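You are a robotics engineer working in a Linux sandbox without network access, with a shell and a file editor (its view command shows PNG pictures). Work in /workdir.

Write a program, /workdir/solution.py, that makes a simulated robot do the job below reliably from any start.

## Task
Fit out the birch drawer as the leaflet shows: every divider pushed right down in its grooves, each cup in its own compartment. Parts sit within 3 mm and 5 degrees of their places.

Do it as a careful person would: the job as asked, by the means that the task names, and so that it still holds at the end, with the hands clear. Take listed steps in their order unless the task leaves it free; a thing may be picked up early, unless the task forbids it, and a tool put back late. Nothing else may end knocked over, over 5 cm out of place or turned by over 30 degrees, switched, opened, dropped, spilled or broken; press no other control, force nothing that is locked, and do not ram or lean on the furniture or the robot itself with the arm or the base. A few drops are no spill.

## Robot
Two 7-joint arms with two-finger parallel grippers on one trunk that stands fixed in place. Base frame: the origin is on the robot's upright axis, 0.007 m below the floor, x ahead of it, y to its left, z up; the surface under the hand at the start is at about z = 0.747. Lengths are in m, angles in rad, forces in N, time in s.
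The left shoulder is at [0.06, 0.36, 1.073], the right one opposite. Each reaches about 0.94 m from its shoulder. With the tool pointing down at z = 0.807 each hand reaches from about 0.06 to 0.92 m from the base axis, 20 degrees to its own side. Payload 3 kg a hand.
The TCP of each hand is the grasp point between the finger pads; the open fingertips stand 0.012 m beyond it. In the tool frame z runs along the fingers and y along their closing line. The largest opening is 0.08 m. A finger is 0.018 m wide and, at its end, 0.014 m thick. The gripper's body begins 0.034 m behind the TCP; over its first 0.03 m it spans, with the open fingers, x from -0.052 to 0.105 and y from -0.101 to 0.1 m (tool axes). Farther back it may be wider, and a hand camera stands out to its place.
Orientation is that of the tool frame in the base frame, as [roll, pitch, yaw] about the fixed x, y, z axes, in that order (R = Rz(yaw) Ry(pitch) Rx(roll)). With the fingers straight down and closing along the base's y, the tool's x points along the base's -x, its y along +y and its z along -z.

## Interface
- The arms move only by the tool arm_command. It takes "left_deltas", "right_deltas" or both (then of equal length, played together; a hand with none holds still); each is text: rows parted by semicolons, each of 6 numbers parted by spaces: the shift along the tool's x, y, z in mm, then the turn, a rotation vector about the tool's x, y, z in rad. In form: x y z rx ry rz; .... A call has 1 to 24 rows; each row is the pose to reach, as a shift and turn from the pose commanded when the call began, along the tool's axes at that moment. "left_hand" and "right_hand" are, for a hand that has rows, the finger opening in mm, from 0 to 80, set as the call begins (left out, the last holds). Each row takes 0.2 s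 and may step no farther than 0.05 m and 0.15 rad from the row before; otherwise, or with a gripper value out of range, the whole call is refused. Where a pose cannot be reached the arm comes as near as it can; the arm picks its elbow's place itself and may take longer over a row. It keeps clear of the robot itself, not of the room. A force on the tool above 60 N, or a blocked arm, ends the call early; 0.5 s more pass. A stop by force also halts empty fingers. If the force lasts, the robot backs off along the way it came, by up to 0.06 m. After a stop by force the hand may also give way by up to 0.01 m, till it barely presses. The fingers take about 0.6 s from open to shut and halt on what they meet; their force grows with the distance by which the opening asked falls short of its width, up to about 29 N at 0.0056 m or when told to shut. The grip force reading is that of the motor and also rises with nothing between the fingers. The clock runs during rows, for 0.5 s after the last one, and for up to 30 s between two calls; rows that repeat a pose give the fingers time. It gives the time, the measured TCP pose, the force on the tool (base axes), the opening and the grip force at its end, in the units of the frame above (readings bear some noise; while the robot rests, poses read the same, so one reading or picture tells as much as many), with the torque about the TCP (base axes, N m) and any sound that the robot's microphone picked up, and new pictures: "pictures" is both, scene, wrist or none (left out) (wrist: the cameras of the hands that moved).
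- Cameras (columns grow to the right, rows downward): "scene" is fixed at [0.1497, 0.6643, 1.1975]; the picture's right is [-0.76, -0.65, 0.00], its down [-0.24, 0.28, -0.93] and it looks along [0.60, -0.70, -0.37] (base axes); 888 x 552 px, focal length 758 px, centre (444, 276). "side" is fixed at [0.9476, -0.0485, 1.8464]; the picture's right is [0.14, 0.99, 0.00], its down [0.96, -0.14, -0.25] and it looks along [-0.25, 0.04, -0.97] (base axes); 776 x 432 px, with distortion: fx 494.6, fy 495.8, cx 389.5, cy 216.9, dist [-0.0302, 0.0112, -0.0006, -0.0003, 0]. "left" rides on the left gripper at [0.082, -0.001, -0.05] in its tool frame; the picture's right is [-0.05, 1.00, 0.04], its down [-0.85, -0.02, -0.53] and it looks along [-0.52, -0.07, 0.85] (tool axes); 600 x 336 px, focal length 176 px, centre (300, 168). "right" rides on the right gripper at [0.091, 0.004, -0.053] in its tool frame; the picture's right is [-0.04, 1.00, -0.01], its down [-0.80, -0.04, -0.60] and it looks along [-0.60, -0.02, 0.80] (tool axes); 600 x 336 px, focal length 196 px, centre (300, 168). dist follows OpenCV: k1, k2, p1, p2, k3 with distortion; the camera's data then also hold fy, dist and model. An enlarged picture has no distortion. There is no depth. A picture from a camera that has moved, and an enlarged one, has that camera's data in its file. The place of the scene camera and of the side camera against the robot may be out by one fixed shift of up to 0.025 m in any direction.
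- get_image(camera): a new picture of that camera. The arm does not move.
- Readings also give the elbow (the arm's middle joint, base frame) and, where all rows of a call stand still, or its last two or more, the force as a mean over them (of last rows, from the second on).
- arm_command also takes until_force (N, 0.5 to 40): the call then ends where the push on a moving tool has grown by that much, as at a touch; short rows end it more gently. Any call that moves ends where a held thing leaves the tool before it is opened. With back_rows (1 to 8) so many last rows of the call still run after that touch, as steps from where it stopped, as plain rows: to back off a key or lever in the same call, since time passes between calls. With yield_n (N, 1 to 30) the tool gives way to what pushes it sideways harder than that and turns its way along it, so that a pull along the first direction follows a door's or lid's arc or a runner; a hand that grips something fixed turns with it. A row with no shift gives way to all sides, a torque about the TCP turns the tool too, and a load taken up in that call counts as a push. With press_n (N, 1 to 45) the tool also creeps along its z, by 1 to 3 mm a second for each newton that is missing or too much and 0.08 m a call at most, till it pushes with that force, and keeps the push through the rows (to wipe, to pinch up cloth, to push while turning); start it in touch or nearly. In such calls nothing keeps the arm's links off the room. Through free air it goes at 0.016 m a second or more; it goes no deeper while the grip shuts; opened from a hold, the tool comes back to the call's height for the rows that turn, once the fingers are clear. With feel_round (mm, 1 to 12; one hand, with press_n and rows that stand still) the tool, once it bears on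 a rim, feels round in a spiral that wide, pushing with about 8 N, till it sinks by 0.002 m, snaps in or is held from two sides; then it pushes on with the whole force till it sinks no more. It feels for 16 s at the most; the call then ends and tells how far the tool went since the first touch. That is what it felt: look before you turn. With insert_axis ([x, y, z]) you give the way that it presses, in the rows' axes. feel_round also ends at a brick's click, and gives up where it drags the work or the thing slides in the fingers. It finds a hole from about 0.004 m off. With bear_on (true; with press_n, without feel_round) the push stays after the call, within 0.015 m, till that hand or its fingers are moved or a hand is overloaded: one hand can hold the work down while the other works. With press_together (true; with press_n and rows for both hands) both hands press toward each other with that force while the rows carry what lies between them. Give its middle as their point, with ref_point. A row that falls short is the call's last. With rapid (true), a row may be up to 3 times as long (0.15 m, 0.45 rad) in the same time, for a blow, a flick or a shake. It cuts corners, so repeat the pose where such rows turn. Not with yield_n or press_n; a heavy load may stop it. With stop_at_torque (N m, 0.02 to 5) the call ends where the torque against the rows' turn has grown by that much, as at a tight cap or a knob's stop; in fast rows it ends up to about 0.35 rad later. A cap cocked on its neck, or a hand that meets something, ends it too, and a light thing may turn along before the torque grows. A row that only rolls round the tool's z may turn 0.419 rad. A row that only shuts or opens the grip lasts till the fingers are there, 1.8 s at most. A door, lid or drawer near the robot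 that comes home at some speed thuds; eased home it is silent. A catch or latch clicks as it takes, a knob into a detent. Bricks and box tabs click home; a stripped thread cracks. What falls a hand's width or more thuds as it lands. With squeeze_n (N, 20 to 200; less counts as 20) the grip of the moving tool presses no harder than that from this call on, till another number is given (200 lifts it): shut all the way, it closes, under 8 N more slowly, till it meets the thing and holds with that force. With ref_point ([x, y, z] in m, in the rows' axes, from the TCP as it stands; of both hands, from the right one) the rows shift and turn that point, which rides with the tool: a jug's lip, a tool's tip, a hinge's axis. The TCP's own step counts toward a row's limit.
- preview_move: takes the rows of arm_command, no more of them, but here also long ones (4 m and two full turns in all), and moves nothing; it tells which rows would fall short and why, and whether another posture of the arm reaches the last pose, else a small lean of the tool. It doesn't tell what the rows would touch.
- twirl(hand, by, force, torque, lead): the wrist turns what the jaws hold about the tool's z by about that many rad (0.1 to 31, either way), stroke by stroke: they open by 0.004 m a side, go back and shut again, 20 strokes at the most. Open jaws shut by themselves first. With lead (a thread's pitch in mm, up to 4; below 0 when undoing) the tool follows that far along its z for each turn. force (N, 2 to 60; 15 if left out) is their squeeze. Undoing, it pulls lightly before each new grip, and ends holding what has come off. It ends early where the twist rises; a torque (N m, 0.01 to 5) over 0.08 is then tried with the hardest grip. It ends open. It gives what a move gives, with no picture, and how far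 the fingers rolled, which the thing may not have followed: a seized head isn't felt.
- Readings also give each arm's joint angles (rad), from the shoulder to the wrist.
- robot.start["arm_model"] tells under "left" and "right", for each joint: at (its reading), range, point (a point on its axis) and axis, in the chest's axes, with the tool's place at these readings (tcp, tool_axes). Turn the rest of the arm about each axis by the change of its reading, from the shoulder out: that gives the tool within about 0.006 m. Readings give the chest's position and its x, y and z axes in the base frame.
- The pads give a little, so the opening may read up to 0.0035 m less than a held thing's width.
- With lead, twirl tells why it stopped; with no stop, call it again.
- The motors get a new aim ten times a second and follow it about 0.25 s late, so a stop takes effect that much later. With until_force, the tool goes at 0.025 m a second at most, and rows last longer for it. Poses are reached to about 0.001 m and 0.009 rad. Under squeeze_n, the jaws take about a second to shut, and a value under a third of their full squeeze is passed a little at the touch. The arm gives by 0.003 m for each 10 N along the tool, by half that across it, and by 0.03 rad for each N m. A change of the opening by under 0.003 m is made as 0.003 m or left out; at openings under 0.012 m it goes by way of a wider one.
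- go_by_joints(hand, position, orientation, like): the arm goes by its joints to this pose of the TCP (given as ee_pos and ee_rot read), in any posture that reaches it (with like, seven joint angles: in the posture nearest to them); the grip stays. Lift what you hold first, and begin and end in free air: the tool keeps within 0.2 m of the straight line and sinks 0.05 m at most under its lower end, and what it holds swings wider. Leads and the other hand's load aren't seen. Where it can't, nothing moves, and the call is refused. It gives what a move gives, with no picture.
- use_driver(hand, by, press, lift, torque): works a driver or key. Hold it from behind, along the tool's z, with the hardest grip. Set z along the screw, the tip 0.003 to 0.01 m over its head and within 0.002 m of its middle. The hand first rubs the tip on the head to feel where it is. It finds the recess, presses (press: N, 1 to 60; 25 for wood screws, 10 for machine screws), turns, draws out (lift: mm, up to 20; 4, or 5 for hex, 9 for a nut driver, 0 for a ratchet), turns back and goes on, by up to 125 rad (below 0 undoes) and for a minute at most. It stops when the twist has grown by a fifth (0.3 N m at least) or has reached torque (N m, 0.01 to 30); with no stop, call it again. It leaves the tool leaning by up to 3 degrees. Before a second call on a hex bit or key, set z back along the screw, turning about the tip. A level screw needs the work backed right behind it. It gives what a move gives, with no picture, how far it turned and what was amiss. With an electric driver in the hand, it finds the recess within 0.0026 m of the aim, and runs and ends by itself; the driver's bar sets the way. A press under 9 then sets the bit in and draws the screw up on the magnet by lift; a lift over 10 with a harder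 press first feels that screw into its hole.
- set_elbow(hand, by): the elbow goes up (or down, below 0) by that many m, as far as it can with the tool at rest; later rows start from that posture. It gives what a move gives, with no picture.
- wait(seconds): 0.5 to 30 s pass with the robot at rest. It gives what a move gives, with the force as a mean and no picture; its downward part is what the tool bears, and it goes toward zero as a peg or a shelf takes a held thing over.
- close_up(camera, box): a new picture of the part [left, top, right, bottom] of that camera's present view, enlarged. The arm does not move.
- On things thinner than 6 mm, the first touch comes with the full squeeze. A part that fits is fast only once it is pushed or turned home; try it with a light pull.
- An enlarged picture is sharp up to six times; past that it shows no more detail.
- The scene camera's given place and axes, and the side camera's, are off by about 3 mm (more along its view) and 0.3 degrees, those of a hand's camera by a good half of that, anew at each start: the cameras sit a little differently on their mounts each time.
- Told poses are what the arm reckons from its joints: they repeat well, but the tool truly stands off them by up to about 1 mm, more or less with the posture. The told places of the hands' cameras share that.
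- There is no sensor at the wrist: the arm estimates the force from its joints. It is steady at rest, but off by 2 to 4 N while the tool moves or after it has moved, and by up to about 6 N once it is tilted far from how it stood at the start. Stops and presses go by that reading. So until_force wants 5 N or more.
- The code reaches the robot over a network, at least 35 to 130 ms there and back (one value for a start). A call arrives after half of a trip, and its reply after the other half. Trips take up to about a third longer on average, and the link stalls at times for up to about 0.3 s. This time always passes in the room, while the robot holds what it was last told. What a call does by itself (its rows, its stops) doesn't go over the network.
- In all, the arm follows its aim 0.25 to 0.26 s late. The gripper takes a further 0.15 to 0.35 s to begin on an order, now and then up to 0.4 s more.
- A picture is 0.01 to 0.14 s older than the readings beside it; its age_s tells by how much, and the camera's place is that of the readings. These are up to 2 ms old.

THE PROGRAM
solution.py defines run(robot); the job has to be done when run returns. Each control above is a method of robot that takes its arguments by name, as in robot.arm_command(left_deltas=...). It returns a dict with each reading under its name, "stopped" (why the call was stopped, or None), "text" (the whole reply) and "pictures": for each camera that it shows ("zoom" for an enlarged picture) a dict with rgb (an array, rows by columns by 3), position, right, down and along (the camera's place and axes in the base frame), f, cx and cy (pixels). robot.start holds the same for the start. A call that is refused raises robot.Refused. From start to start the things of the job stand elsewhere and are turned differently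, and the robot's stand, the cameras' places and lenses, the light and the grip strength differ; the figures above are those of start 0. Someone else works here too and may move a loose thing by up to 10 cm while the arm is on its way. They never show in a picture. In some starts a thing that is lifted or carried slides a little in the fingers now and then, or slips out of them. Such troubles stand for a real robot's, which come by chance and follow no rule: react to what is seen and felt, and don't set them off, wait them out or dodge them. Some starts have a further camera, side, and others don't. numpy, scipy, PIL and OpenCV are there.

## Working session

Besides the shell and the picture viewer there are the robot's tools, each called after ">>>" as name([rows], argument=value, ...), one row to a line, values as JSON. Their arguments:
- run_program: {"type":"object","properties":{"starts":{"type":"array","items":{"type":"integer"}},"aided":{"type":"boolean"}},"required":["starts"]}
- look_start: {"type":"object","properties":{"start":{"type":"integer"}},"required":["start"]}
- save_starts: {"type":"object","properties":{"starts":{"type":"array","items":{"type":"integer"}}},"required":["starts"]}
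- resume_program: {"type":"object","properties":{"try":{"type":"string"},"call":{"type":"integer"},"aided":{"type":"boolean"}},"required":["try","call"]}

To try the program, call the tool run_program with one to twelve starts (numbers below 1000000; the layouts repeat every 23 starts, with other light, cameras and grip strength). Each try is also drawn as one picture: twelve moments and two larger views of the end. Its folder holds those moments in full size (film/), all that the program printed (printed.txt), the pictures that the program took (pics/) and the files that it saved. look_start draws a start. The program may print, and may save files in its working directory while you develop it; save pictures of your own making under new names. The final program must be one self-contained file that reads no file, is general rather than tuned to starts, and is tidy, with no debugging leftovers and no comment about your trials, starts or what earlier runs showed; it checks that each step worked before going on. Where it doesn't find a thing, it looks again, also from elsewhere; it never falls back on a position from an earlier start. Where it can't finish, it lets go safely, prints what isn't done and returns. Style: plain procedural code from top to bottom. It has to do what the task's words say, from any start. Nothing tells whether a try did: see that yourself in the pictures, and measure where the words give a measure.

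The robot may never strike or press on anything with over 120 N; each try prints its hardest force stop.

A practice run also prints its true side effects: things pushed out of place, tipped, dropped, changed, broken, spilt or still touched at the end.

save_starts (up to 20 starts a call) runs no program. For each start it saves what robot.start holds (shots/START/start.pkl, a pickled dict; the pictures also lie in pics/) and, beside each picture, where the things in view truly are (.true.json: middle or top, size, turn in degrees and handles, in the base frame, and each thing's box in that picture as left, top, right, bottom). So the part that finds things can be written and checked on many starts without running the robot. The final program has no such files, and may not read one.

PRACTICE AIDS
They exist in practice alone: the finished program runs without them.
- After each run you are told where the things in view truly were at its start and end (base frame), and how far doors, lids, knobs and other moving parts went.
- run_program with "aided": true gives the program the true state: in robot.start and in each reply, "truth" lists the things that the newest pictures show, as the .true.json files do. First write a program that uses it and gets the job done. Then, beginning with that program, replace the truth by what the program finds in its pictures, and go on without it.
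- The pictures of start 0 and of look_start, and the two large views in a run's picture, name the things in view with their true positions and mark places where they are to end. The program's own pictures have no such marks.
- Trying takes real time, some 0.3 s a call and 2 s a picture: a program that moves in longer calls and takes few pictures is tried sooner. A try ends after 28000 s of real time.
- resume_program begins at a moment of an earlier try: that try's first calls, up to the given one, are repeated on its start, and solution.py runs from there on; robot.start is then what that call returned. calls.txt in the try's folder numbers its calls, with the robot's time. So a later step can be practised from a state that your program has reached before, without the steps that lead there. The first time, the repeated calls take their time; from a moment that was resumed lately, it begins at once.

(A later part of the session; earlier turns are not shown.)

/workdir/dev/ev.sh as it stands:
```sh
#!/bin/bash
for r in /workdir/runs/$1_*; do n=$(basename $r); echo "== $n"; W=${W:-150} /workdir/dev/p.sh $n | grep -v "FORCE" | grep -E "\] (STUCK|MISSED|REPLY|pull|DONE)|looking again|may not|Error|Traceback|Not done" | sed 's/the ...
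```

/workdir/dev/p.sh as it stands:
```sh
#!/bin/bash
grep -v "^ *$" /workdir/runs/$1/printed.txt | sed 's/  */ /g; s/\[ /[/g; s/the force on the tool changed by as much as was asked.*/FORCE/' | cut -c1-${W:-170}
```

>>> run_program(starts=[115,116], aided=true)

```text
start 115: the program ran to its end; ended at 926 s after 459 calls; force stops 0; side effects: none; picture: runs/035_start115/film.png
truly, at the start (base frame, m): birch drawer middle [0.682, 0.014, 0.775], turned -88.0 degrees; long drawer rail middle [0.849, 0.003, 0.773], turned 94.0 degrees; grooved divider middle [0.729, 0.385, 0.773], turned -169.0 degrees; grooved divider middle [0.737, 0.344, 0.773], turned -169.0 degrees; grooved divider middle [0.745, 0.303, 0.773], turned -169.0 degrees; grooved divider middle [0.753, 0.262, 0.773], turned -169.0 degrees; short divider middle [0.554, -0.254, 0.773], turned -101.0 degrees; short divider middle [0.592, -0.261, 0.773], turned -101.0 degrees; short divider middle [0.63, -0.269, 0.773], turned -101.0 degrees; short divider middle [0.668, -0.276, 0.773], turned -101.0 degrees; short divider middle [0.707, -0.284, 0.773], turned -101.0 degrees; short divider middle [0.745, -0.291, 0.773], turned -101.0 degrees; short divider middle [0.783, -0.298, 0.773], turned -101.0 degrees; white organizer cup middle [0.654, -0.386, 0.776], turned -106.0 degrees; blue organizer cup middle [0.944, -0.441, 0.776], turned -52.0 degrees; red organizer cup middle [0.798, -0.437, 0.776], turned -105.0 degrees
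truly, at the end (base frame, m): birch drawer middle [0.679, 0.015, 0.775], turned -88.0 degrees; long drawer rail middle [0.723, 0.016, 0.773], turned 92.0 degrees; grooved divider middle [0.641, 0.122, 0.774], turned -178.0 degrees; grooved divider middle [0.643, 0.049, 0.773], turned -179.0 degrees; grooved divider middle [0.645, -0.023, 0.773], turned -179.0 degrees; grooved divider middle [0.647, -0.095, 0.773], turned -178.0 degrees; short divider middle [0.755, 0.125, 0.773], turned 2.0 degrees; short divider middle [0.757, 0.053, 0.773], turned 2.0 degrees; short divider middle [0.76, -0.019, 0.773], turned -178.0 degrees; short divider middle [0.639, 0.158, 0.773], turned -88.0 degrees; short divider middle [0.679, 0.087, 0.773], turned -88.0 degrees; short divider middle [0.609, -0.059, 0.773], turned -88.0 degrees; short divider middle [0.648, -0.13, 0.773], turned -89.0 degrees; white organizer cup middle [0.754, 0.162, 0.781], turned -31.0 degrees; blue organizer cup middle [0.756, 0.09, 0.781], turned -126.0 degrees; red organizer cup middle [0.758, 0.017, 0.781], turned 44.0 degrees

start 116: the program ran to its end; ended at 938 s after 473 calls; force stops 0; side effects: none; picture: runs/035_start116/film.png
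truly, at the start (base frame, m): birch drawer middle [0.692, -0.081, 0.772], turned -101.0 degrees; long drawer rail middle [0.9, -0.135, 0.77], turned 90.0 degrees; grooved divider middle [0.757, 0.333, 0.77], turned 165.0 degrees; grooved divider middle [0.745, 0.286, 0.77], turned 165.0 degrees; grooved divider middle [0.732, 0.239, 0.77], turned 165.0 degrees; grooved divider middle [0.719, 0.193, 0.77], turned 165.0 degrees; short divider middle [0.538, -0.353, 0.77], turned -100.0 degrees; short divider middle [0.585, -0.344, 0.77], turned -101.0 degrees; short divider middle [0.63, -0.353, 0.77], turned -101.0 degrees; short divider middle [0.674, -0.362, 0.77], turned -101.0 degrees; short divider middle [0.718, -0.371, 0.77], turned -101.0 degrees; short divider middle [0.759, -0.392, 0.77], turned -101.0 degrees; short divider middle [0.807, -0.388, 0.77], turned -101.0 degrees; white organizer cup middle [0.885, -0.509, 0.773], turned -124.0 degrees; blue organizer cup middle [0.756, -0.498, 0.773], turned -47.0 degrees; red organizer cup middle [0.639, -0.481, 0.773], turned -141.0 degrees
truly, at the end (base frame, m): birch drawer middle [0.694, -0.079, 0.772], turned -100.0 degrees; long drawer rail middle [0.744, -0.088, 0.77], turned 80.0 degrees; grooved divider middle [0.632, -0.196, 0.77], turned 170.0 degrees; grooved divider middle [0.646, -0.113, 0.77], turned 170.0 degrees; grooved divider middle [0.661, -0.03, 0.77], turned 170.0 degrees; grooved divider middle [0.676, 0.052, 0.77], turned 170.0 degrees; short divider middle [0.809, 0.029, 0.77], turned -10.0 degrees; short divider middle [0.793, -0.054, 0.77], turned 170.0 degrees; short divider middle [0.778, -0.137, 0.77], turned 170.0 degrees; short divider middle [0.683, 0.093, 0.77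], turned -99.0 degrees; short divider middle [0.711, 0.004, 0.77], turned -100.0 degrees; short divider middle [0.597, -0.146, 0.77], turned -100.0 degrees; short divider middle [0.624, -0.236, 0.77], turned -101.0 degrees; white organizer cup middle [0.816, 0.07, 0.779], turned -134.0 degrees; blue organizer cup middle [0.801, -0.011, 0.779], turned 21.0 degrees; red organizer cup middle [0.787, -0.095, 0.779], turned -91.0 degrees
```

```bash
cd /workdir; dev/ev.sh 035; W=130 dev/p.sh 035_start115 | grep -E "pushed|proud|elbow|cup off" | head -50
```

```text
== 035_start115
[64] MISSED THE GROOVE
[458] DONE
== 035_start116
[37] pull 0.08
[472] DONE
[49] elbow left
[76] pushed 0 [-0.58 0.2 -0.07 -6.49 0.89 -0.4 ] [1.2, -1.5, 4.6]
[81] proud [0.49 0.72]
[101] pushed 2 [-1.22 -0.33 -0.43 -0.21 1.59 -2.89] [-10.4, 3.9, 34.2]
[105] proud [0.74 0.22]
[124] pushed 1 [-1.08 -0.18 -0.09 2.02 1.7 -1.35] [-3.5, 1.8, 23.4]
[128] proud [-0.35 0.2 ]
[148] pushed 2 [-1.5 -0.52 -0.07 5.28 5.65 1.34] [-0.3, 5.0, 24.0]
[152] proud [-0.15 0.14]
[172] pushed 2 [-0.9 -0.26 -0.12 4.48 4.69 1.47] [-1.6, 4.4, 20.1]
[176] proud [-0.21 -0.19]
[211] pushed 0 [-0.47 -0.63 -0.92 1.83 5.46 0.34] [-2.2, 0.0, 10.1]
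[215] proud [0.11 0.15]
[233] elbow left
[251] pushed 0 [-1.05 -0.62 -0.88 -0.21 -2.28 2.39] [3.9, 0.6, 7.4]
[255] proud [-0.15 0.09]
[268] elbow left
[278] pushed 0 [-0.32 -0.11 0.08 -0.52 2.29 -0.22] [2.4, -0.1, 3.4]
[282] proud [-0.33 -0.31]
[300] pushed 0 [-0.84 -0.59 -0.43 0.23 5.08 -5.4 ] [-1.5, -1.2, 9.2]
[304] proud [0.6 -0.39]
[305] elbow left
[325] pushed 3 [-0.59 -0.91 -0.21 5.72 -0.12 0.64] [-9.5, -6.3, 23.2]
[329] proud [0.19 0.16]
[348] pushed 3 [-0.68 -1.09 -0.31 7.8 -3.37 -1.14] [-5.3, -3.6, 22.3]
[352] proud [0.12 -0.03]
[368] pushed 0 [-0.36 -0.61 -0.32 3.68 0.97 3.25] [-2.4, -1.1, 7.4]
[372] proud [-0.35 -0. ]
[392] elbow right
[400] cup off [0.76 -0.09]
[425] elbow right
[433] cup off [0.1 -0.09]
[454] cup off [-0.89 0.02]
```

```bash
cd /workdir && W=150 dev/p.sh 035_start115 | sed -n '/rail direct/,/proud/p'
```

```text
[48] rail direct left cost 0.4 span 9 [0. 0. 31.63] pitch -0.00 roll 0.00
[49] elbow left
[51] relocate rail [-0.55 -0.01 -0. -0. 0. -1.62] 0.96
[53] shut 0.0092 63.8
[57] drawer [0.69 -0.71 0.27 0.64 -0.16 -2.53] 0.96
[59] register [-1.9 3.17 -0.88 1.49 -1.72 7.22] 0.86
[59] part [1.07 -0.09 0.8 -0.29 1.7 1.38] 0.71
[59] seat [-0. 0. -0. 0. -0. 0.] span 0.0
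[60] A [-1.44 -0.07 3.13 -1.41 -0.32 8.24]
[61] B [-0.96 -0.22 -3.28 -0.9 1.31 3.25]
[62] D [-0.05 -0.05 -5.63 0.01 -2.43 0.19]
[64] register [-1.76 4.65 -0.41 -0.55 -2.23 10.09] 0.85
[64] part [-2.43 -0. -0.64 0. 2.22 -0. ] 0.60
[64] D2 [-2.5 -0.06 -6.62 -2.43 -2.44 -0.01]
[64] MISSED THE GROOVE
[67] drawer [-0.11 1.62 -0.18 0.19 -0.52 2.53] 0.95
[69] register [-1.83 3.04 -0.22 -2.26 -1.32 7.98] 0.92
[69] part [1.98 0.04 -0.01 -0.28 3.05 -0.74] 0.74
[69] seat [-0. 0. 0. -0. -0. 0.] span 0.0
[70] A [-1.42 -0.17 1.91 -1.37 0.04 7.89]
[71] B [0.78 -0.2 -4.05 0.84 -1.07 2.64]
[72] D [0.35 -0.21 -4.18 0.35 -0.7 -4.61]
[74] register [-1.56 3.04 -0.3 -1.58 -1.06 9.17] 0.93
[74] part [-0.43 -0. -0.02 -0. 2.31 -0. ] 0.67
[74] D2 [-0.08 -0.21 -4.61 -0.08 -0.7 -4.22]
[75] depth 0.4
[76] pushed 0 [-0.58 0.2 -0.07 -6.49 0.89 -0.4 ] [1.2, -1.5, 4.6]
[81] register [-1.7 2.98 -0.65 -0. 1.9 8.89] 0.87
[81] part [-0.84 -0. 0.64 -0. 1.54 -0. ] 0.71
[81] proud [0.49 0.72]
```

>>> run_program(starts=[117,118,119,120,121,122,123,124,125,126], aided=true)

```text
start 117: the program ran to its end; ended at 789 s after 397 calls; force stops 0; side effects: none; picture: runs/036_start117/film.png
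truly, at the start (base frame, m): birch drawer middle [0.63, -0.035, 0.775], turned -91.0 degrees; long drawer rail middle [0.873, 0.005, 0.773], turned 88.0 degrees; grooved divider middle [0.705, 0.359, 0.773], turned 155.0 degrees; grooved divider middle [0.686, 0.318, 0.773], turned 155.0 degrees; grooved divider middle [0.668, 0.277, 0.773], turned -25.0 degrees; grooved divider middle [0.649, 0.236, 0.773], turned -25.0 degrees; short divider middle [0.551, -0.33, 0.773], turned -94.0 degrees; short divider middle [0.593, -0.333, 0.773], turned -94.0 degrees; short divider middle [0.634, -0.34, 0.773], turned -94.0 degrees; short divider middle [0.677, -0.338, 0.773], turned -94.0 degrees; short divider middle [0.719, -0.341, 0.773], turned -94.0 degrees; short divider middle [0.761, -0.337, 0.773], turned -94.0 degrees; short divider middle [0.803, -0.346, 0.773], turned -94.0 degrees; white organizer cup middle [0.648, -0.429, 0.775], turned -104.0 degrees; blue organizer cup middle [0.731, -0.498, 0.775], turned 107.0 degrees; red organizer cup middle [0.862, -0.449, 0.775], turned -101.0 degrees
truly, at the end (base frame, m): birch drawer middle [0.626, -0.034, 0.775], turned -91.0 degrees; long drawer rail middle [0.673, -0.033, 0.773], turned 89.0 degrees; grooved divider middle [0.587, -0.15, 0.773], turned 180.0 degrees; grooved divider middle [0.587, -0.072, 0.773], turned 180.0 degrees; grooved divider middle [0.589, 0.006, 0.773], turned 0.0 degrees; grooved divider middle [0.589, 0.085, 0.773], turned 0.0 degrees; short divider middle [0.713, 0.083, 0.773], turned 179.0 degrees; short divider middle [0.712, 0.005, 0.773], turned 179.0 degrees; short divider middle [0.711, -0.073, 0.773], turned 179.0 degrees; short divider middle [0.589, 0.123, 0.773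], turned -90.0 degrees; short divider middle [0.629, 0.046, 0.773], turned -90.0 degrees; short divider middle [0.547, -0.109, 0.773], turned -90.0 degrees; short divider middle [0.585, -0.188, 0.773], turned -92.0 degrees; white organizer cup middle [0.713, 0.12, 0.781], turned -44.0 degrees; blue organizer cup middle [0.713, 0.044, 0.781], turned 149.0 degrees; red organizer cup middle [0.711, -0.034, 0.781], turned 17.0 degrees

start 118: the program ran to its end; ended at 794 s after 408 calls; force stops 0; side effects: none; picture: runs/036_start118/film.png
truly, at the start (base frame, m): birch drawer middle [0.667, -0.055, 0.765], turned 89.0 degrees; long drawer rail middle [0.86, 0.047, 0.763], turned 93.0 degrees; grooved divider middle [0.653, 0.315, 0.763], turned 178.0 degrees; grooved divider middle [0.652, 0.272, 0.763], turned 178.0 degrees; grooved divider middle [0.65, 0.228, 0.763], turned 178.0 degrees; grooved divider middle [0.649, 0.185, 0.763], turned 178.0 degrees; short divider middle [0.531, -0.316, 0.763], turned -92.0 degrees; short divider middle [0.573, -0.31, 0.763], turned -92.0 degrees; short divider middle [0.614, -0.303, 0.763], turned -92.0 degrees; short divider middle [0.654, -0.313, 0.763], turned -92.0 degrees; short divider middle [0.694, -0.315, 0.763], turned -92.0 degrees; short divider middle [0.735, -0.322, 0.763], turned -91.0 degrees; short divider middle [0.775, -0.318, 0.763], turned -92.0 degrees; white organizer cup middle [0.765, -0.447, 0.766], turned -123.0 degrees; blue organizer cup middle [0.891, -0.329, 0.766], turned 24.0 degrees; red organizer cup middle [0.604, -0.437, 0.766], turned -91.0 degrees
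truly, at the end (base frame, m): birch drawer middle [0.669, -0.056, 0.765], turned 89.0 degrees; long drawer rail middle [0.624, -0.056, 0.763], turned 89.0 degrees; grooved divider middle [0.71, 0.056, 0.763], turned 179.0 degrees; grooved divider middle [0.709, -0.019, 0.763], turned 179.0 degrees; grooved divider middle [0.707, -0.094, 0.763], turned 179.0 degrees; grooved divider middle [0.706, -0.17, 0.763], turned 179.0 degrees; short divider middle [0.585, -0.168, 0.763], turned 179.0 degrees; short divider middle [0.586, -0.093, 0.763], turned 179.0 degrees; short divider middle [0.587, -0.017, 0.763], turned 178.0 degrees; short divider middle [0.705, -0.206, 0.763], turned -92.0 degrees; short divider middle [0.668, -0.13, 0.763], turned -91.0 degrees; short divider middle [0.748, 0.019, 0.763], turned -91.0 degrees; short divider middle [0.71, 0.095, 0.763], turned -90.0 degrees; white organizer cup middle [0.584, -0.204, 0.771], turned -109.0 degrees; blue organizer cup middle [0.586, -0.13, 0.771], turned -10.0 degrees; red organizer cup middle [0.587, -0.054, 0.771], turned -61.0 degrees

start 119: the program ran to its end; ended at 883 s after 469 calls; force stops 0; side effects: none; picture: runs/036_start119/film.png
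truly, at the start (base frame, m): birch drawer middle [0.668, -0.221, 0.768], turned -94.0 degrees; long drawer rail middle [0.856, -0.26, 0.766], turned 81.0 degrees; grooved divider middle [0.848, 0.181, 0.766], turned 154.0 degrees; grooved divider middle [0.829, 0.14, 0.766], turned 154.0 degrees; grooved divider middle [0.816, 0.097, 0.766], turned 155.0 degrees; grooved divider middle [0.79, 0.059, 0.766], turned 154.0 degrees; short divider middle [0.536, -0.476, 0.766], turned -104.0 degrees; short divider middle [0.578, -0.479, 0.766], turned -102.0 degrees; short divider middle [0.617, -0.496, 0.766], turned -104.0 degrees; short divider middle [0.658, -0.507, 0.766], turned -104.0 degrees; short divider middle [0.699, -0.517, 0.766], turned -104.0 degrees; short divider middle [0.739, -0.528, 0.766], turned -104.0 degrees; short divider middle [0.779, -0.541, 0.766], turned -106.0 degrees; white organizer cup middle [0.842, -0.599, 0.769], turned -78.0 degrees; blue organizer cup middle [0.646, -0.656, 0.769], turned -162.0 degrees; red organizer cup middle [0.516, -0.569, 0.769], turned -23.0 degrees
truly, at the end (base frame, m): birch drawer middle [0.668, -0.222, 0.768], turned -94.0 degrees; long drawer rail middle [0.715, -0.225, 0.766], turned 86.0 degrees; grooved divider middle [0.621, -0.336, 0.767], turned -4.0 degrees; grooved divider middle [0.627, -0.258, 0.767], turned -4.0 degrees; grooved divider middle [0.632, -0.18, 0.766], turned 176.0 degrees; grooved divider middle [0.638, -0.102, 0.766], turned 176.0 degrees; short divider middle [0.762, -0.111, 0.766], turned 176.0 degrees; short divider middle [0.756, -0.189, 0.766], turned 176.0 degrees; short divider middle [0.75, -0.267, 0.766], turned 175.0 degrees; short divider middle [0.64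, -0.064, 0.766], turned -93.0 degrees; short divider middle [0.675, -0.143, 0.767], turned -94.0 degrees; short divider middle [0.584, -0.294, 0.766], turned -94.0 degrees; short divider middle [0.618, -0.374, 0.766], turned -95.0 degrees; white organizer cup middle [0.765, -0.073, 0.775], turned 38.0 degrees; blue organizer cup middle [0.759, -0.152, 0.775], turned -91.0 degrees; red organizer cup middle [0.753, -0.229, 0.775], turned 14.0 degrees

start 120: the program ran to its end; ended at 976 s after 507 calls; force stops 0; side effects: none; picture: runs/036_start120/film.png
truly, at the start (base frame, m): birch drawer middle [0.7, -0.107, 0.773], turned -95.0 degrees; long drawer rail middle [0.871, -0.131, 0.771], turned 88.0 degrees; grooved divider middle [0.792, 0.325, 0.771], turned 156.0 degrees; grooved divider middle [0.782, 0.284, 0.771], turned 156.0 degrees; grooved divider middle [0.764, 0.245, 0.771], turned 156.0 degrees; grooved divider middle [0.747, 0.207, 0.771], turned 156.0 degrees; short divider middle [0.578, -0.351, 0.771], turned -95.0 degrees; short divider middle [0.617, -0.355, 0.771], turned -95.0 degrees; short divider middle [0.657, -0.369, 0.771], turned -95.0 degrees; short divider middle [0.696, -0.362, 0.771], turned -95.0 degrees; short divider middle [0.735, -0.366, 0.771], turned -95.0 degrees; short divider middle [0.774, -0.369, 0.771], turned -95.0 degrees; short divider middle [0.813, -0.373, 0.771], turned -95.0 degrees; white organizer cup middle [0.568, -0.466, 0.773], turned -83.0 degrees; blue organizer cup middle [0.85, -0.571, 0.773], turned -155.0 degrees; red organizer cup middle [0.741, -0.49, 0.773], turned -115.0 degrees
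truly, at the end (base frame, m): birch drawer middle [0.701, -0.105, 0.773], turned -96.0 degrees; long drawer rail middle [0.745, -0.11, 0.771], turned 84.0 degrees; grooved divider middle [0.654, -0.211, 0.771], turned 174.0 degrees; grooved divider middle [0.662, -0.138, 0.771], turned 174.0 degrees; grooved divider middle [0.67, -0.065, 0.771], turned 174.0 degrees; grooved divider middle [0.677, 0.007, 0.771], turned 174.0 degrees; short divider middle [0.785, -0.077, 0.771], turned 174.0 degrees; short divider middle [0.778, -0.15, 0.771], turned 175.0 degrees; short divider middle [0.68, 0.044, 0.771], turned -95.0 degrees; short divider middle [0.711, -0.032, 0.771], turned -96.0 degrees; short divider middle [0.621, -0.17, 0.772], turned -96.0 degrees; short divider middle [0.651, -0.247, 0.771], turned -96.0 degrees; short divider middle [0.793, -0.004, 0.771], turned 174.0 degrees; white organizer cup middle [0.797, 0.032, 0.779], turned -71.0 degrees; blue organizer cup middle [0.788, -0.04, 0.779], turned -125.0 degrees; red organizer cup middle [0.781, -0.114, 0.779], turned -76.0 degrees

start 121: the program ran to its end; ended at 841 s after 429 calls; force stops 0; side effects: none; picture: runs/036_start121/film.png
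truly, at the start (base frame, m): birch drawer middle [0.617, 0.024, 0.775], turned -87.0 degrees; long drawer rail middle [0.84, -0.038, 0.773], turned 100.0 degrees; grooved divider middle [0.718, 0.416, 0.773], turned 138.0 degrees; grooved divider middle [0.698, 0.373, 0.773], turned 139.0 degrees; grooved divider middle [0.657, 0.349, 0.773], turned 138.0 degrees; grooved divider middle [0.627, 0.315, 0.773], turned 138.0 degrees; short divider middle [0.532, -0.289, 0.773], turned -93.0 degrees; short divider middle [0.574, -0.291, 0.773], turned -93.0 degrees; short divider middle [0.616, -0.293, 0.773], turned -93.0 degrees; short divider middle [0.658, -0.295, 0.773], turned -93.0 degrees; short divider middle [0.7, -0.297, 0.773], turned -93.0 degrees; short divider middle [0.743, -0.299, 0.773], turned -93.0 degrees; short divider middle [0.785, -0.301, 0.773], turned -93.0 degrees; white organizer cup middle [0.752, -0.402, 0.775], turned -91.0 degrees; blue organizer cup middle [0.623, -0.419, 0.775], turned 13.0 degrees; red organizer cup middle [0.912, -0.403, 0.775], turned -82.0 degrees
truly, at the end (base frame, m): birch drawer middle [0.618, 0.023, 0.775], turned -87.0 degrees; long drawer rail middle [0.666, 0.026, 0.773], turned 93.0 degrees; grooved divider middle [0.586, -0.096, 0.773], turned -176.0 degrees; grooved divider middle [0.581, -0.018, 0.773], turned -176.0 degrees; grooved divider middle [0.578, 0.06, 0.773], turned -176.0 degrees; grooved divider middle [0.573, 0.139, 0.773], turned -176.0 degrees; short divider middle [0.698, 0.146, 0.773], turned -176.0 degrees; short divider middle [0.703, 0.068, 0.773], turned -176.0 degrees; short divider middle [0.707, -0.01, 0.773], turned -176.0 degrees; short divider middle [0.57, 0.178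, 0.773], turned -86.0 degrees; short divider middle [0.616, 0.103, 0.773], turned -87.0 degrees; short divider middle [0.543, -0.059, 0.773], turned -86.0 degrees; short divider middle [0.588, -0.135, 0.773], turned -86.0 degrees; white organizer cup middle [0.695, 0.185, 0.781], turned -13.0 degrees; blue organizer cup middle [0.7, 0.107, 0.781], turned 120.0 degrees; red organizer cup middle [0.704, 0.028, 0.781], turned -48.0 degrees

start 122: the program ran to its end; ended at 902 s after 478 calls; force stops 0; side effects: none; picture: runs/036_start122/film.png
truly, at the start (base frame, m): birch drawer middle [0.644, 0.011, 0.779], turned 100.0 degrees; long drawer rail middle [0.88, -0.02, 0.777], turned 84.0 degrees; grooved divider middle [0.738, 0.433, 0.777], turned 164.0 degrees; grooved divider middle [0.726, 0.392, 0.777], turned 164.0 degrees; grooved divider middle [0.714, 0.35, 0.777], turned 164.0 degrees; grooved divider middle [0.703, 0.308, 0.777], turned 164.0 degrees; short divider middle [0.606, -0.283, 0.777], turned -91.0 degrees; short divider middle [0.646, -0.284, 0.777], turned -91.0 degrees; short divider middle [0.687, -0.284, 0.777], turned -91.0 degrees; short divider middle [0.727, -0.285, 0.777], turned -91.0 degrees; short divider middle [0.767, -0.292, 0.777], turned -93.0 degrees; short divider middle [0.807, -0.286, 0.777], turned -91.0 degrees; short divider middle [0.848, -0.287, 0.777], turned -91.0 degrees; white organizer cup middle [0.783, -0.445, 0.779], turned -82.0 degrees; blue organizer cup middle [0.509, -0.278, 0.779], turned 130.0 degrees; red organizer cup middle [0.92, -0.357, 0.779], turned -57.0 degrees
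truly, at the end (base frame, m): birch drawer middle [0.645, 0.011, 0.779], turned 100.0 degrees; long drawer rail middle [0.6, 0.004, 0.777], turned 100.0 degrees; grooved divider middle [0.662, 0.129, 0.777], turned -170.0 degrees; grooved divider middle [0.675, 0.055, 0.777], turned -170.0 degrees; grooved divider middle [0.689, -0.018, 0.777], turned -170.0 degrees; grooved divider middle [0.703, -0.092, 0.777], turned -170.0 degrees; short divider middle [0.584, -0.114, 0.777], turned -169.0 degrees; short divider middle [0.57, -0.04, 0.777], turned -169.0 degrees; short divider middle [0.557, 0.034, 0.777], turned -169.0 degrees; short divider middle [0.709, -0.129, 0.777], turned -80.0 degrees; short divider middle [0.658, -0.063, 0.777], turned -79.0 degrees; short divider middle [0.707, 0.098, 0.777], turned -80.0 degrees; short divider middle [0.655, 0.166, 0.777], turned -79.0 degrees; white organizer cup middle [0.589, -0.151, 0.785], turned -12.0 degrees; blue organizer cup middle [0.577, -0.077, 0.785], turned 140.0 degrees; red organizer cup middle [0.562, -0.004, 0.785], turned -21.0 degrees

start 123: the program ran to its end; ended at 1366 s after 698 calls; force stops 0; side effects: none; picture: runs/036_start123/film.png
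truly, at the start (base frame, m): birch drawer middle [0.666, -0.002, 0.774], turned -98.0 degrees; long drawer rail middle [0.887, -0.006, 0.772], turned 79.0 degrees; grooved divider middle [0.833, 0.423, 0.772], turned 163.0 degrees; grooved divider middle [0.818, 0.377, 0.772], turned 163.0 degrees; grooved divider middle [0.804, 0.331, 0.772], turned 163.0 degrees; grooved divider middle [0.79, 0.286, 0.772], turned 163.0 degrees; short divider middle [0.568, -0.271, 0.772], turned -99.0 degrees; short divider middle [0.612, -0.277, 0.772], turned -99.0 degrees; short divider middle [0.657, -0.284, 0.772], turned -99.0 degrees; short divider middle [0.699, -0.298, 0.772], turned -99.0 degrees; short divider middle [0.745, -0.297, 0.772], turned -99.0 degrees; short divider middle [0.788, -0.314, 0.772], turned -97.0 degrees; short divider middle [0.834, -0.314, 0.772], turned -97.0 degrees; white organizer cup middle [0.942, -0.386, 0.774], turned -118.0 degrees; blue organizer cup middle [0.732, -0.391, 0.774], turned -128.0 degrees; red organizer cup middle [0.567, -0.411, 0.774], turned 6.0 degrees
truly, at the end (base frame, m): birch drawer middle [0.666, -0.004, 0.774], turned -98.0 degrees; long drawer rail middle [0.715, -0.012, 0.772], turned 82.0 degrees; grooved divider middle [0.608, -0.122, 0.772], turned 171.0 degrees; grooved divider middle [0.619, -0.04, 0.772], turned 171.0 degrees; grooved divider middle [0.631, 0.042, 0.772], turned 171.0 degrees; grooved divider middle [0.643, 0.125, 0.772], turned 171.0 degrees; short divider middle [0.774, 0.106, 0.772], turned -8.0 degrees; short divider middle [0.762, 0.024, 0.772], turned 172.0 degrees; short divider middle [0.75, -0.059, 0.772], turned 172.0 degrees; short divider middle [0.649, 0.167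, 0.772], turned -98.0 degrees; short divider middle [0.68, 0.078, 0.772], turned -98.0 degrees; short divider middle [0.571, -0.074, 0.772], turned -98.0 degrees; short divider middle [0.601, -0.162, 0.772], turned -99.0 degrees; white organizer cup middle [0.779, 0.147, 0.781], turned 144.0 degrees; blue organizer cup middle [0.768, 0.065, 0.781], turned -89.0 degrees; red organizer cup middle [0.758, -0.018, 0.781], turned 60.0 degrees

start 124: the program ran to its end; ended at 843 s after 434 calls; force stops 0; side effects: none; picture: runs/036_start124/film.png
truly, at the start (base frame, m): birch drawer middle [0.666, -0.055, 0.777], turned -90.0 degrees; long drawer rail middle [0.878, -0.012, 0.775], turned 94.0 degrees; grooved divider middle [0.679, 0.34, 0.775], turned 142.0 degrees; grooved divider middle [0.65, 0.303, 0.775], turned 142.0 degrees; grooved divider middle [0.621, 0.266, 0.775], turned 142.0 degrees; grooved divider middle [0.592, 0.23, 0.775], turned 142.0 degrees; short divider middle [0.58, -0.34, 0.775], turned -90.0 degrees; short divider middle [0.624, -0.34, 0.775], turned -90.0 degrees; short divider middle [0.668, -0.339, 0.775], turned -90.0 degrees; short divider middle [0.711, -0.339, 0.775], turned -90.0 degrees; short divider middle [0.756, -0.347, 0.775], turned -90.0 degrees; short divider middle [0.798, -0.338, 0.775], turned -90.0 degrees; short divider middle [0.842, -0.338, 0.775], turned -90.0 degrees; white organizer cup middle [0.745, -0.435, 0.778], turned -93.0 degrees; blue organizer cup middle [0.637, -0.476, 0.778], turned -40.0 degrees; red organizer cup middle [0.955, -0.438, 0.778], turned -64.0 degrees
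truly, at the end (base frame, m): birch drawer middle [0.662, -0.053, 0.777], turned -90.0 degrees; long drawer rail middle [0.711, -0.052, 0.775], turned 90.0 degrees; grooved divider middle [0.621, -0.174, 0.775], turned -180.0 degrees; grooved divider middle [0.622, -0.093, 0.775], turned -180.0 degrees; grooved divider middle [0.622, -0.012, 0.775], turned -180.0 degrees; grooved divider middle [0.622, 0.069, 0.775], turned -180.0 degrees; short divider middle [0.751, 0.069, 0.775], turned 179.0 degrees; short divider middle [0.751, -0.012, 0.775], turned 180.0 degrees; short divider middle [0.751, -0.093, 0.775], turned 179.0 degrees; short divider middle [0.622, 0.109, 0.775], turned -90.0 degrees; short divider middle [0.664, 0.029, 0.775], turned -90.0 degrees; short divider middle [0.58, -0.133, 0.775], turned -91.0 degrees; short divider middle [0.621, -0.215, 0.775], turned -90.0 degrees; white organizer cup middle [0.751, 0.11, 0.784], turned -30.0 degrees; blue organizer cup middle [0.753, 0.028, 0.784], turned 62.0 degrees; red organizer cup middle [0.751, -0.054, 0.784], turned 175.0 degrees

start 125: the program ran to its end; ended at 801 s after 411 calls; force stops 0; side effects: none; picture: runs/036_start125/film.png
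truly, at the start (base frame, m): birch drawer middle [0.646, -0.02, 0.763], turned -95.0 degrees; long drawer rail middle [0.874, 0.018, 0.761], turned 95.0 degrees; grooved divider middle [0.713, 0.383, 0.761], turned 179.0 degrees; grooved divider middle [0.712, 0.338, 0.761], turned 179.0 degrees; grooved divider middle [0.711, 0.292, 0.761], turned 179.0 degrees; grooved divider middle [0.71, 0.247, 0.761], turned 179.0 degrees; short divider middle [0.44, -0.302, 0.761], turned -94.0 degrees; short divider middle [0.482, -0.305, 0.761], turned -94.0 degrees; short divider middle [0.524, -0.3, 0.761], turned -93.0 degrees; short divider middle [0.566, -0.31, 0.761], turned -94.0 degrees; short divider middle [0.608, -0.319, 0.761], turned -92.0 degrees; short divider middle [0.651, -0.316, 0.761], turned -94.0 degrees; short divider middle [0.693, -0.318, 0.761], turned -94.0 degrees; white organizer cup middle [0.785, -0.329, 0.764], turned -82.0 degrees; blue organizer cup middle [0.788, -0.404, 0.764], turned -5.0 degrees; red organizer cup middle [0.679, -0.471, 0.764], turned -61.0 degrees
truly, at the end (base frame, m): birch drawer middle [0.64, -0.018, 0.763], turned -96.0 degrees; long drawer rail middle [0.687, -0.023, 0.761], turned 84.0 degrees; grooved divider middle [0.591, -0.132, 0.761], turned 174.0 degrees; grooved divider middle [0.598, -0.054, 0.761], turned 174.0 degrees; grooved divider middle [0.606, 0.024, 0.761], turned 174.0 degrees; grooved divider middle [0.614, 0.103, 0.761], turned 174.0 degrees; short divider middle [0.738, 0.09, 0.761], turned 175.0 degrees; short divider middle [0.73, 0.012, 0.761], turned 175.0 degrees; short divider middle [0.722, -0.066, 0.761], turned 175.0 degrees; short divider middle [0.617, 0.142, 0.761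], turned -95.0 degrees; short divider middle [0.65, 0.061, 0.761], turned -96.0 degrees; short divider middle [0.554, -0.088, 0.761], turned -96.0 degrees; short divider middle [0.586, -0.17, 0.761], turned -96.0 degrees; white organizer cup middle [0.741, 0.129, 0.77], turned -13.0 degrees; blue organizer cup middle [0.734, 0.051, 0.77], turned 93.0 degrees; red organizer cup middle [0.727, -0.026, 0.77], turned -38.0 degrees

start 126: the program ran to its end; ended at 1949 s after 1103 calls; force stops 1, the hardest at 70 N; side effects: pressed on porch wall with the arm or base; picture: runs/036_start126/film.png
truly, at the start (base frame, m): birch drawer middle [0.706, 0.026, 0.779], turned -96.0 degrees; long drawer rail middle [0.913, 0.08, 0.777], turned 77.0 degrees; grooved divider middle [0.693, 0.471, 0.777], turned 173.0 degrees; grooved divider middle [0.687, 0.424, 0.777], turned 173.0 degrees; grooved divider middle [0.681, 0.376, 0.777], turned 173.0 degrees; grooved divider middle [0.675, 0.329, 0.777], turned 173.0 degrees; short divider middle [0.579, -0.249, 0.777], turned -95.0 degrees; short divider middle [0.622, -0.256, 0.777], turned -94.0 degrees; short divider middle [0.668, -0.257, 0.777], turned -95.0 degrees; short divider middle [0.712, -0.261, 0.777], turned -95.0 degrees; short divider middle [0.757, -0.265, 0.777], turned -95.0 degrees; short divider middle [0.801, -0.28, 0.777], turned -96.0 degrees; short divider middle [0.846, -0.273, 0.777], turned -95.0 degrees; white organizer cup middle [0.868, -0.378, 0.78], turned -92.0 degrees; blue organizer cup middle [0.712, -0.382, 0.78], turned -167.0 degrees; red organizer cup middle [0.632, -0.348, 0.78], turned -102.0 degrees
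truly, at the end (base frame, m): birch drawer middle [0.706, 0.027, 0.779], turned -97.0 degrees; long drawer rail middle [0.756, 0.022, 0.777], turned 83.0 degrees; grooved divider middle [0.651, -0.092, 0.777], turned 174.0 degrees; grooved divider middle [0.661, -0.009, 0.777], turned 174.0 degrees; grooved divider middle [0.671, 0.073, 0.777], turned 174.0 degrees; grooved divider middle [0.681, 0.156, 0.777], turned 174.0 degrees; short divider middle [0.802, 0.058, 0.777], turned 173.0 degrees; short divider middle [0.811, 0.14, 0.777], turned -8.0 degrees; short divider middle [0.792, -0.025, 0.777], turned -7.0 degrees; short divider middle [0.684, 0.197, 0.777], turned -96.0 degrees; short divider middle [0.718, 0.11, 0.777], turned -97.0 degrees; short divider middle [0.614, -0.045, 0.777], turned -97.0 degrees; short divider middle [0.646, -0.132, 0.777], turned -98.0 degrees; white organizer cup middle [0.816, 0.181, 0.786], turned 37.0 degrees; blue organizer cup middle [0.807, 0.098, 0.786], turned -36.0 degrees; red organizer cup middle [0.798, 0.016, 0.786], turned -45.0 degrees
```

```bash
cd /workdir; N=30 dev/ev.sh 036
```

```text
== 036_start117
[396] DONE
== 036_start118
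[407] DONE
== 036_start119
[468] DONE
== 036_start120
blue cup: the fingers missed the part; looking again.
[506] DONE
== 036_start121
[428] DONE
== 036_start122
[255] REPLY stopped in row 3 (right hand): the held thing left the tool;  stopped in row 3 (right hand): the
cross divider: the arm could not go on; looking again.
[477] DONE
== 036_start123
[45] REPLY stopped in row 14 (right hand): the held thing left the tool;  heard: thud | stopped in row 14 (r
rail: the arm could not go on; looking again.
rail: there is no room to put the part down; looking again.
red cup: the fingers missed the part; looking again.
[697] DONE
== 036_start124
[131] REPLY stopped in row 3 (left hand): the held thing left the tool;  stopped in row 3 (left hand): the h
grooved divider: the arm could not go on; looking again.
[433] DONE
== 036_start125
[158] MISSED THE GROOVE
[410] DONE
== 036_start126
[37] pull 0.08
[92] REPLY stopped in row 4 (right hand): the arm was blocked (forearm on something outside);  the right for
[93] REPLY None hardest press of base, trunk or arm so far: 51 N | stops so far: 1
[94] REPLY None hardest press of base, trunk or arm so far: 51 N | stops so far: 1
[96] REPLY None hardest press of base, trunk or arm so far: 51 N | stops so far: 1
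[97] REPLY None hardest press of base, trunk or arm so far: 51 N | stops so far: 1
[98] REPLY None hardest press of base, trunk or arm so far: 51 N | stops so far: 1
[99] REPLY None hardest press of base, trunk or arm so far: 51 N | stops so far: 1
[100] REPLY None hardest press of base, trunk or arm so far: 51 N | stops so far: 1
[102] REPLY None hardest press of base, trunk or arm so far: 51 N | stops so far: 1
[103] REPLY None hardest press of base, trunk or arm so far: 51 N | stops so far: 1
[104] REPLY None hardest press of base, trunk or arm so far: 51 N | stops so far: 1
[106] REPLY None hardest press of base, trunk or arm so far: 51 N | stops so far: 1
[108] REPLY None hardest press of base, trunk or arm so far: 51 N | stops so far: 1
[110] REPLY stopped in row 9 (right hand): the arm was blocked (forearm on something outside);  the right fo
[112] REPLY None hardest press of base, trunk or arm so far: 305 N | stops so far: 2
[114] REPLY None hardest press of base, trunk or arm so far: 305 N | stops so far: 2
[115] REPLY None hardest press of base, trunk or arm so far: 305 N | stops so far: 2
[116] REPLY None hardest press of base, trunk or arm so far: 305 N | stops so far: 2
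[117] REPLY None hardest press of base, trunk or arm so far: 305 N | stops so far: 2
[119] REPLY None hardest press of base, trunk or arm so far: 305 N | stops so far: 2
[120] REPLY None hardest press of base, trunk or arm so far: 305 N | stops so far: 2
[123] REPLY None hardest press of base, trunk or arm so far: 305 N | stops so far: 2
[124] REPLY None hardest press of base, trunk or arm so far: 305 N | stops so far: 2
[125] REPLY None hardest press of base, trunk or arm so far: 305 N | stops so far: 2
[128] REPLY None hardest press of base, trunk or arm so far: 305 N | stops so far: 2
[129] REPLY None hardest press of base, trunk or arm so far: 305 N | stops so far: 2
[130] REPLY None hardest press of base, trunk or arm so far: 305 N | stops so far: 2
[131] REPLY None hardest press of base, trunk or arm so far: 305 N | stops so far: 2
[132] REPLY None hardest press of base, trunk or arm so far: 305 N | stops so far: 2
```

```bash
cd /workdir && sed -i 's/grep -v "FORCE"/grep -v -E "FORCE|REPLY None hardest"/' dev/ev.sh && W=260 dev/p.sh 036_start126 | grep -v "REPLY None hardest" | grep -E "REPLY|looking|relay|direct|elbow|pull" | head -60
```

```text
[37] pull 0.08
[51] rail relay right cost 13.7 span 11 [-192.08 0. 38.02] pitch -0.40 roll 0.15
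[59] elbow right
[64] rail direct right cost 0.4 span 11 [-0. 0. 38.02] pitch -0.00 roll 0.00
[70] elbow right
[89] elbow right
[91] elbow right
[92] REPLY stopped in row 4 (right hand): the arm was blocked (forearm on something outside); the commanded pose is now the measured one the right forearm leant on something, up to 56 N | hardest press of base, trunk or arm so far: 51 N | stops so far: 1 | sto
[101] elbow right
[107] elbow right
[109] grooved divider direct left cost 1.0 span 11 [21.34 0. 38.02] pitch -0.00 roll 0.00
[110] REPLY stopped in row 9 (right hand): the arm was blocked (forearm on something outside); the commanded pose is now the measured one the right forearm leant on something, up to 330 N | hardest press of base, trunk or arm so far: 305 N | stops so far: 2 | 
[111] elbow left
[118] elbow right
[127] REPLY stopped in row 11 (left hand): FORCE
[147] elbow right
[149] elbow right
[150] grooved divider direct left cost 1.0 span 11 [21.34 0. 38.02] pitch -0.00 roll 0.00
[157] elbow right
[158] REPLY stopped in row 6 (right hand): the arm was blocked (forearm on something outside); the commanded pose is now the measured one the right forearm leant on something, up to 40 N | hardest press of base, trunk or arm so far: 305 N | stops so far: 3 | s
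[165] REPLY stopped in row 10 (left hand): FORCE
[175] REPLY None the right forearm leant on something, up to 6 N | hardest press of base, trunk or arm so far: 305 N | stops so far: 3
[185] elbow right
[186] grooved divider direct left cost 1.0 span 11 [21.34 0. 38.02] pitch -0.00 roll 0.00
[193] elbow right
[194] REPLY stopped in row 7 (right hand): the arm was blocked (forearm on something outside); the commanded pose is now the measured one the right forearm leant on something, up to 192 N | hardest press of base, trunk or arm so far: 305 N | stops so far: 4 | 
[201] REPLY stopped in row 10 (left hand): FORCE
[207] REPLY None the right forearm leant on something, up to 5 N | hardest press of base, trunk or arm so far: 305 N | stops so far: 4
[208] REPLY None the right forearm leant on something, up to 4 N | hardest press of base, trunk or arm so far: 305 N | stops so far: 4
[209] REPLY None the right forearm leant on something, up to 5 N | hardest press of base, trunk or arm so far: 305 N | stops so far: 4
[211] elbow right
[212] grooved divider direct left cost 1.0 span 11 [21.34 0. 38.02] pitch -0.00 roll 0.00
[221] elbow right
[222] REPLY stopped in row 7 (right hand): the arm was blocked; the commanded pose is now the measured one the right forearm leant on something, up to 36 N | hardest press of base, trunk or arm so far: 305 N | stops so far: 5 | stopped in row 7 (right hand): t
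[225] REPLY None the right forearm leant on something, up to 9 N | hardest press of base, trunk or arm so far: 305 N | stops so far: 5
[226] REPLY None the right forearm leant on something, up to 12 N | hardest press of base, trunk or arm so far: 305 N | stops so far: 5
[227] REPLY None the right forearm leant on something, up to 13 N | hardest press of base, trunk or arm so far: 305 N | stops so far: 5
[229] REPLY stopped in row 11 (left hand): FORCE
[230] REPLY None the right forearm leant on something, up to 16 N | hardest press of base, trunk or arm so far: 305 N | stops so far: 5
[231] REPLY None the right forearm leant on something, up to 9 N | hardest press of base, trunk or arm so far: 305 N | stops so far: 5
[232] REPLY None the right forearm leant on something, up to 5 N | hardest press of base, trunk or arm so far: 305 N | stops so far: 5
[233] REPLY None the right forearm leant on something, up to 6 N | hardest press of base, trunk or arm so far: 305 N | stops so far: 5
[235] REPLY None the right forearm leant on something, up to 18 N | hardest press of base, trunk or arm so far: 305 N | stops so far: 5
[236] REPLY None the right forearm leant on something, up to 17 N | hardest press of base, trunk or arm so far: 305 N | stops so far: 5
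[237] REPLY None the right forearm leant on something, up to 16 N | hardest press of base, trunk or arm so far: 305 N | stops so far: 5
[239] REPLY None the right forearm leant on something, up to 17 N | hardest press of base, trunk or arm so far: 305 N | stops so far: 5
[240] REPLY None the right forearm leant on something, up to 17 N | hardest press of base, trunk or arm so far: 305 N | stops so far: 5
[241] REPLY None the right forearm leant on something, up to 15 N | hardest press of base, trunk or arm so far: 305 N | stops so far: 5
[242] REPLY None the right forearm leant on something, up to 9 N | hardest press of base, trunk or arm so far: 305 N | stops so far: 5
[243] REPLY None the right forearm leant on something, up to 8 N | hardest press of base, trunk or arm so far: 305 N | stops so far: 5
[244] REPLY None the right forearm leant on something, up to 6 N | hardest press of base, trunk or arm so far: 305 N | stops so far: 5
[245] REPLY None the right forearm leant on something, up to 4 N | hardest press of base, trunk or arm so far: 305 N | stops so far: 5
[247] REPLY None the right forearm leant on something, up to 20 N | hardest press of base, trunk or arm so far: 305 N | stops so far: 5
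[248] REPLY None the right forearm leant on something, up to 20 N | hardest press of base, trunk or arm so far: 305 N | stops so far: 5
[250] elbow right
[251] back divider direct left cost 1.9 span 11 [-0. 0. 38.02] pitch -0.30 roll 0.00
[260] elbow right
[261] REPLY stopped in row 5 (right hand): the arm was blocked (forearm on something outside); the commanded pose is now the measured one the right forearm leant on something, up to 69 N | hardest press of base, trunk or arm so far: 305 N | stops so far: 6 | s
back divider: the part is not seen in the fingers; looking again.
[269] elbow right
```

View /workdir/runs/036_start126/film.png

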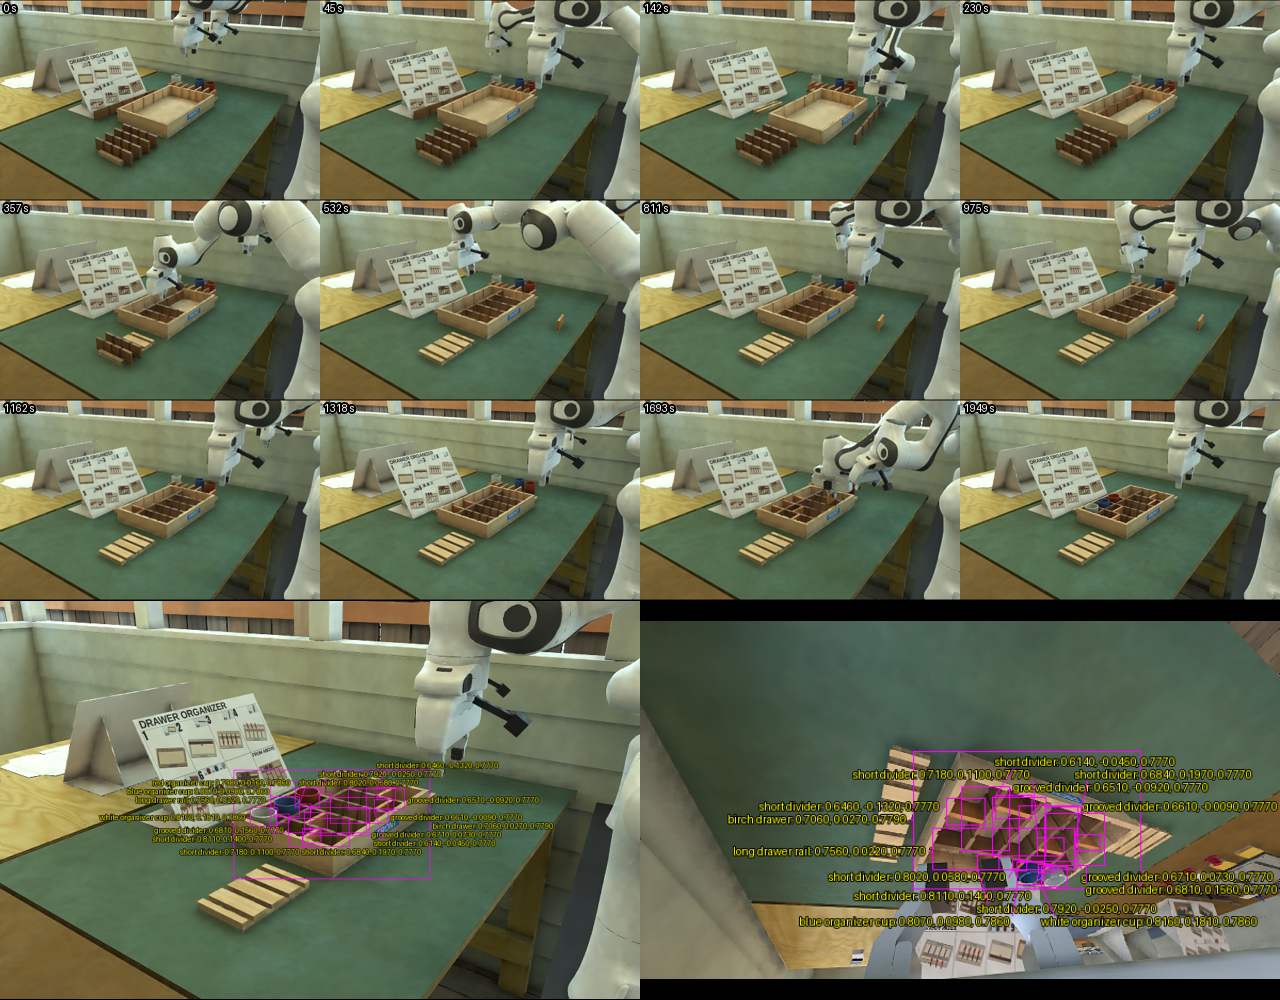

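```bash
cd /workdir && cat dev/tr.py; ls runs/036_start126; head -c 900 runs/036_start126/calls.txt; echo; sed -n '90,94p' runs/036_start126/calls.txt | cut -c1-400
```

```text
exec(open('/workdir/dev/lib.py').read())
d=loadrun(sys.argv[1]); seen=set()
for v in d['views']:
    for t in v['truth'] or []:
        k=(t['name'],tuple(t['centre']),t['yaw'],t['tilt'],tuple(t['foot_top_z']))
        if k not in seen and v['call']>=int(sys.argv[2]) and v['call']<=int(sys.argv[3]): print(v['call'],*k)
        seen.add(k)
calls.txt
data.pkl
film
film.png
pics
printed.txt
solution.py
1 2.8 s arm_command
2 2.9 s close_up
3 5.8 s arm_command
4 5.8 s close_up
5 8.1 s arm_command
6 11.3 s arm_command
7 11.4 s get_image
8 18.1 s arm_command
9 18.2 s get_image
10 21.0 s arm_command
11 21.0 s close_up
12 23.3 s arm_command
13 23.3 s close_up
14 25.6 s arm_command
15 25.6 s close_up
16 28.2 s arm_command
17 28.3 s close_up
18 30.5 s arm_command
19 30.6 s close_up
20 32.8 s arm_command
21 32.9 s close_up
22 35.0 s arm_command
23 38.0 s arm_command
24 38.1 s close_up
25 40.3 s arm_command
26 40.4 s close_up
27 42.6 s arm_command
28 42.7 s close_up
29 45.3 s arm_command
30 45.4 s close_up
31 47.6 s arm_command
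32 47.6 s close_up
33 49.9 s arm_command
34 49.9 s close_up
35 52.1 s arm_command
36 55.7 s arm_command
37 55.8 s close_up
38 87.9 s arm_command
39 90.5 s arm_command
40 90.6 s get_image
41 94.5 s arm_command
42 96.4 s arm_command
43 100.4 s arm_command
44 102.8 s arm_com
90 187.3 s arm_command
91 188.5 s set_elbow
92 190.5 s arm_command
93 192.7 s arm_command
94 195.3 s arm_command
```

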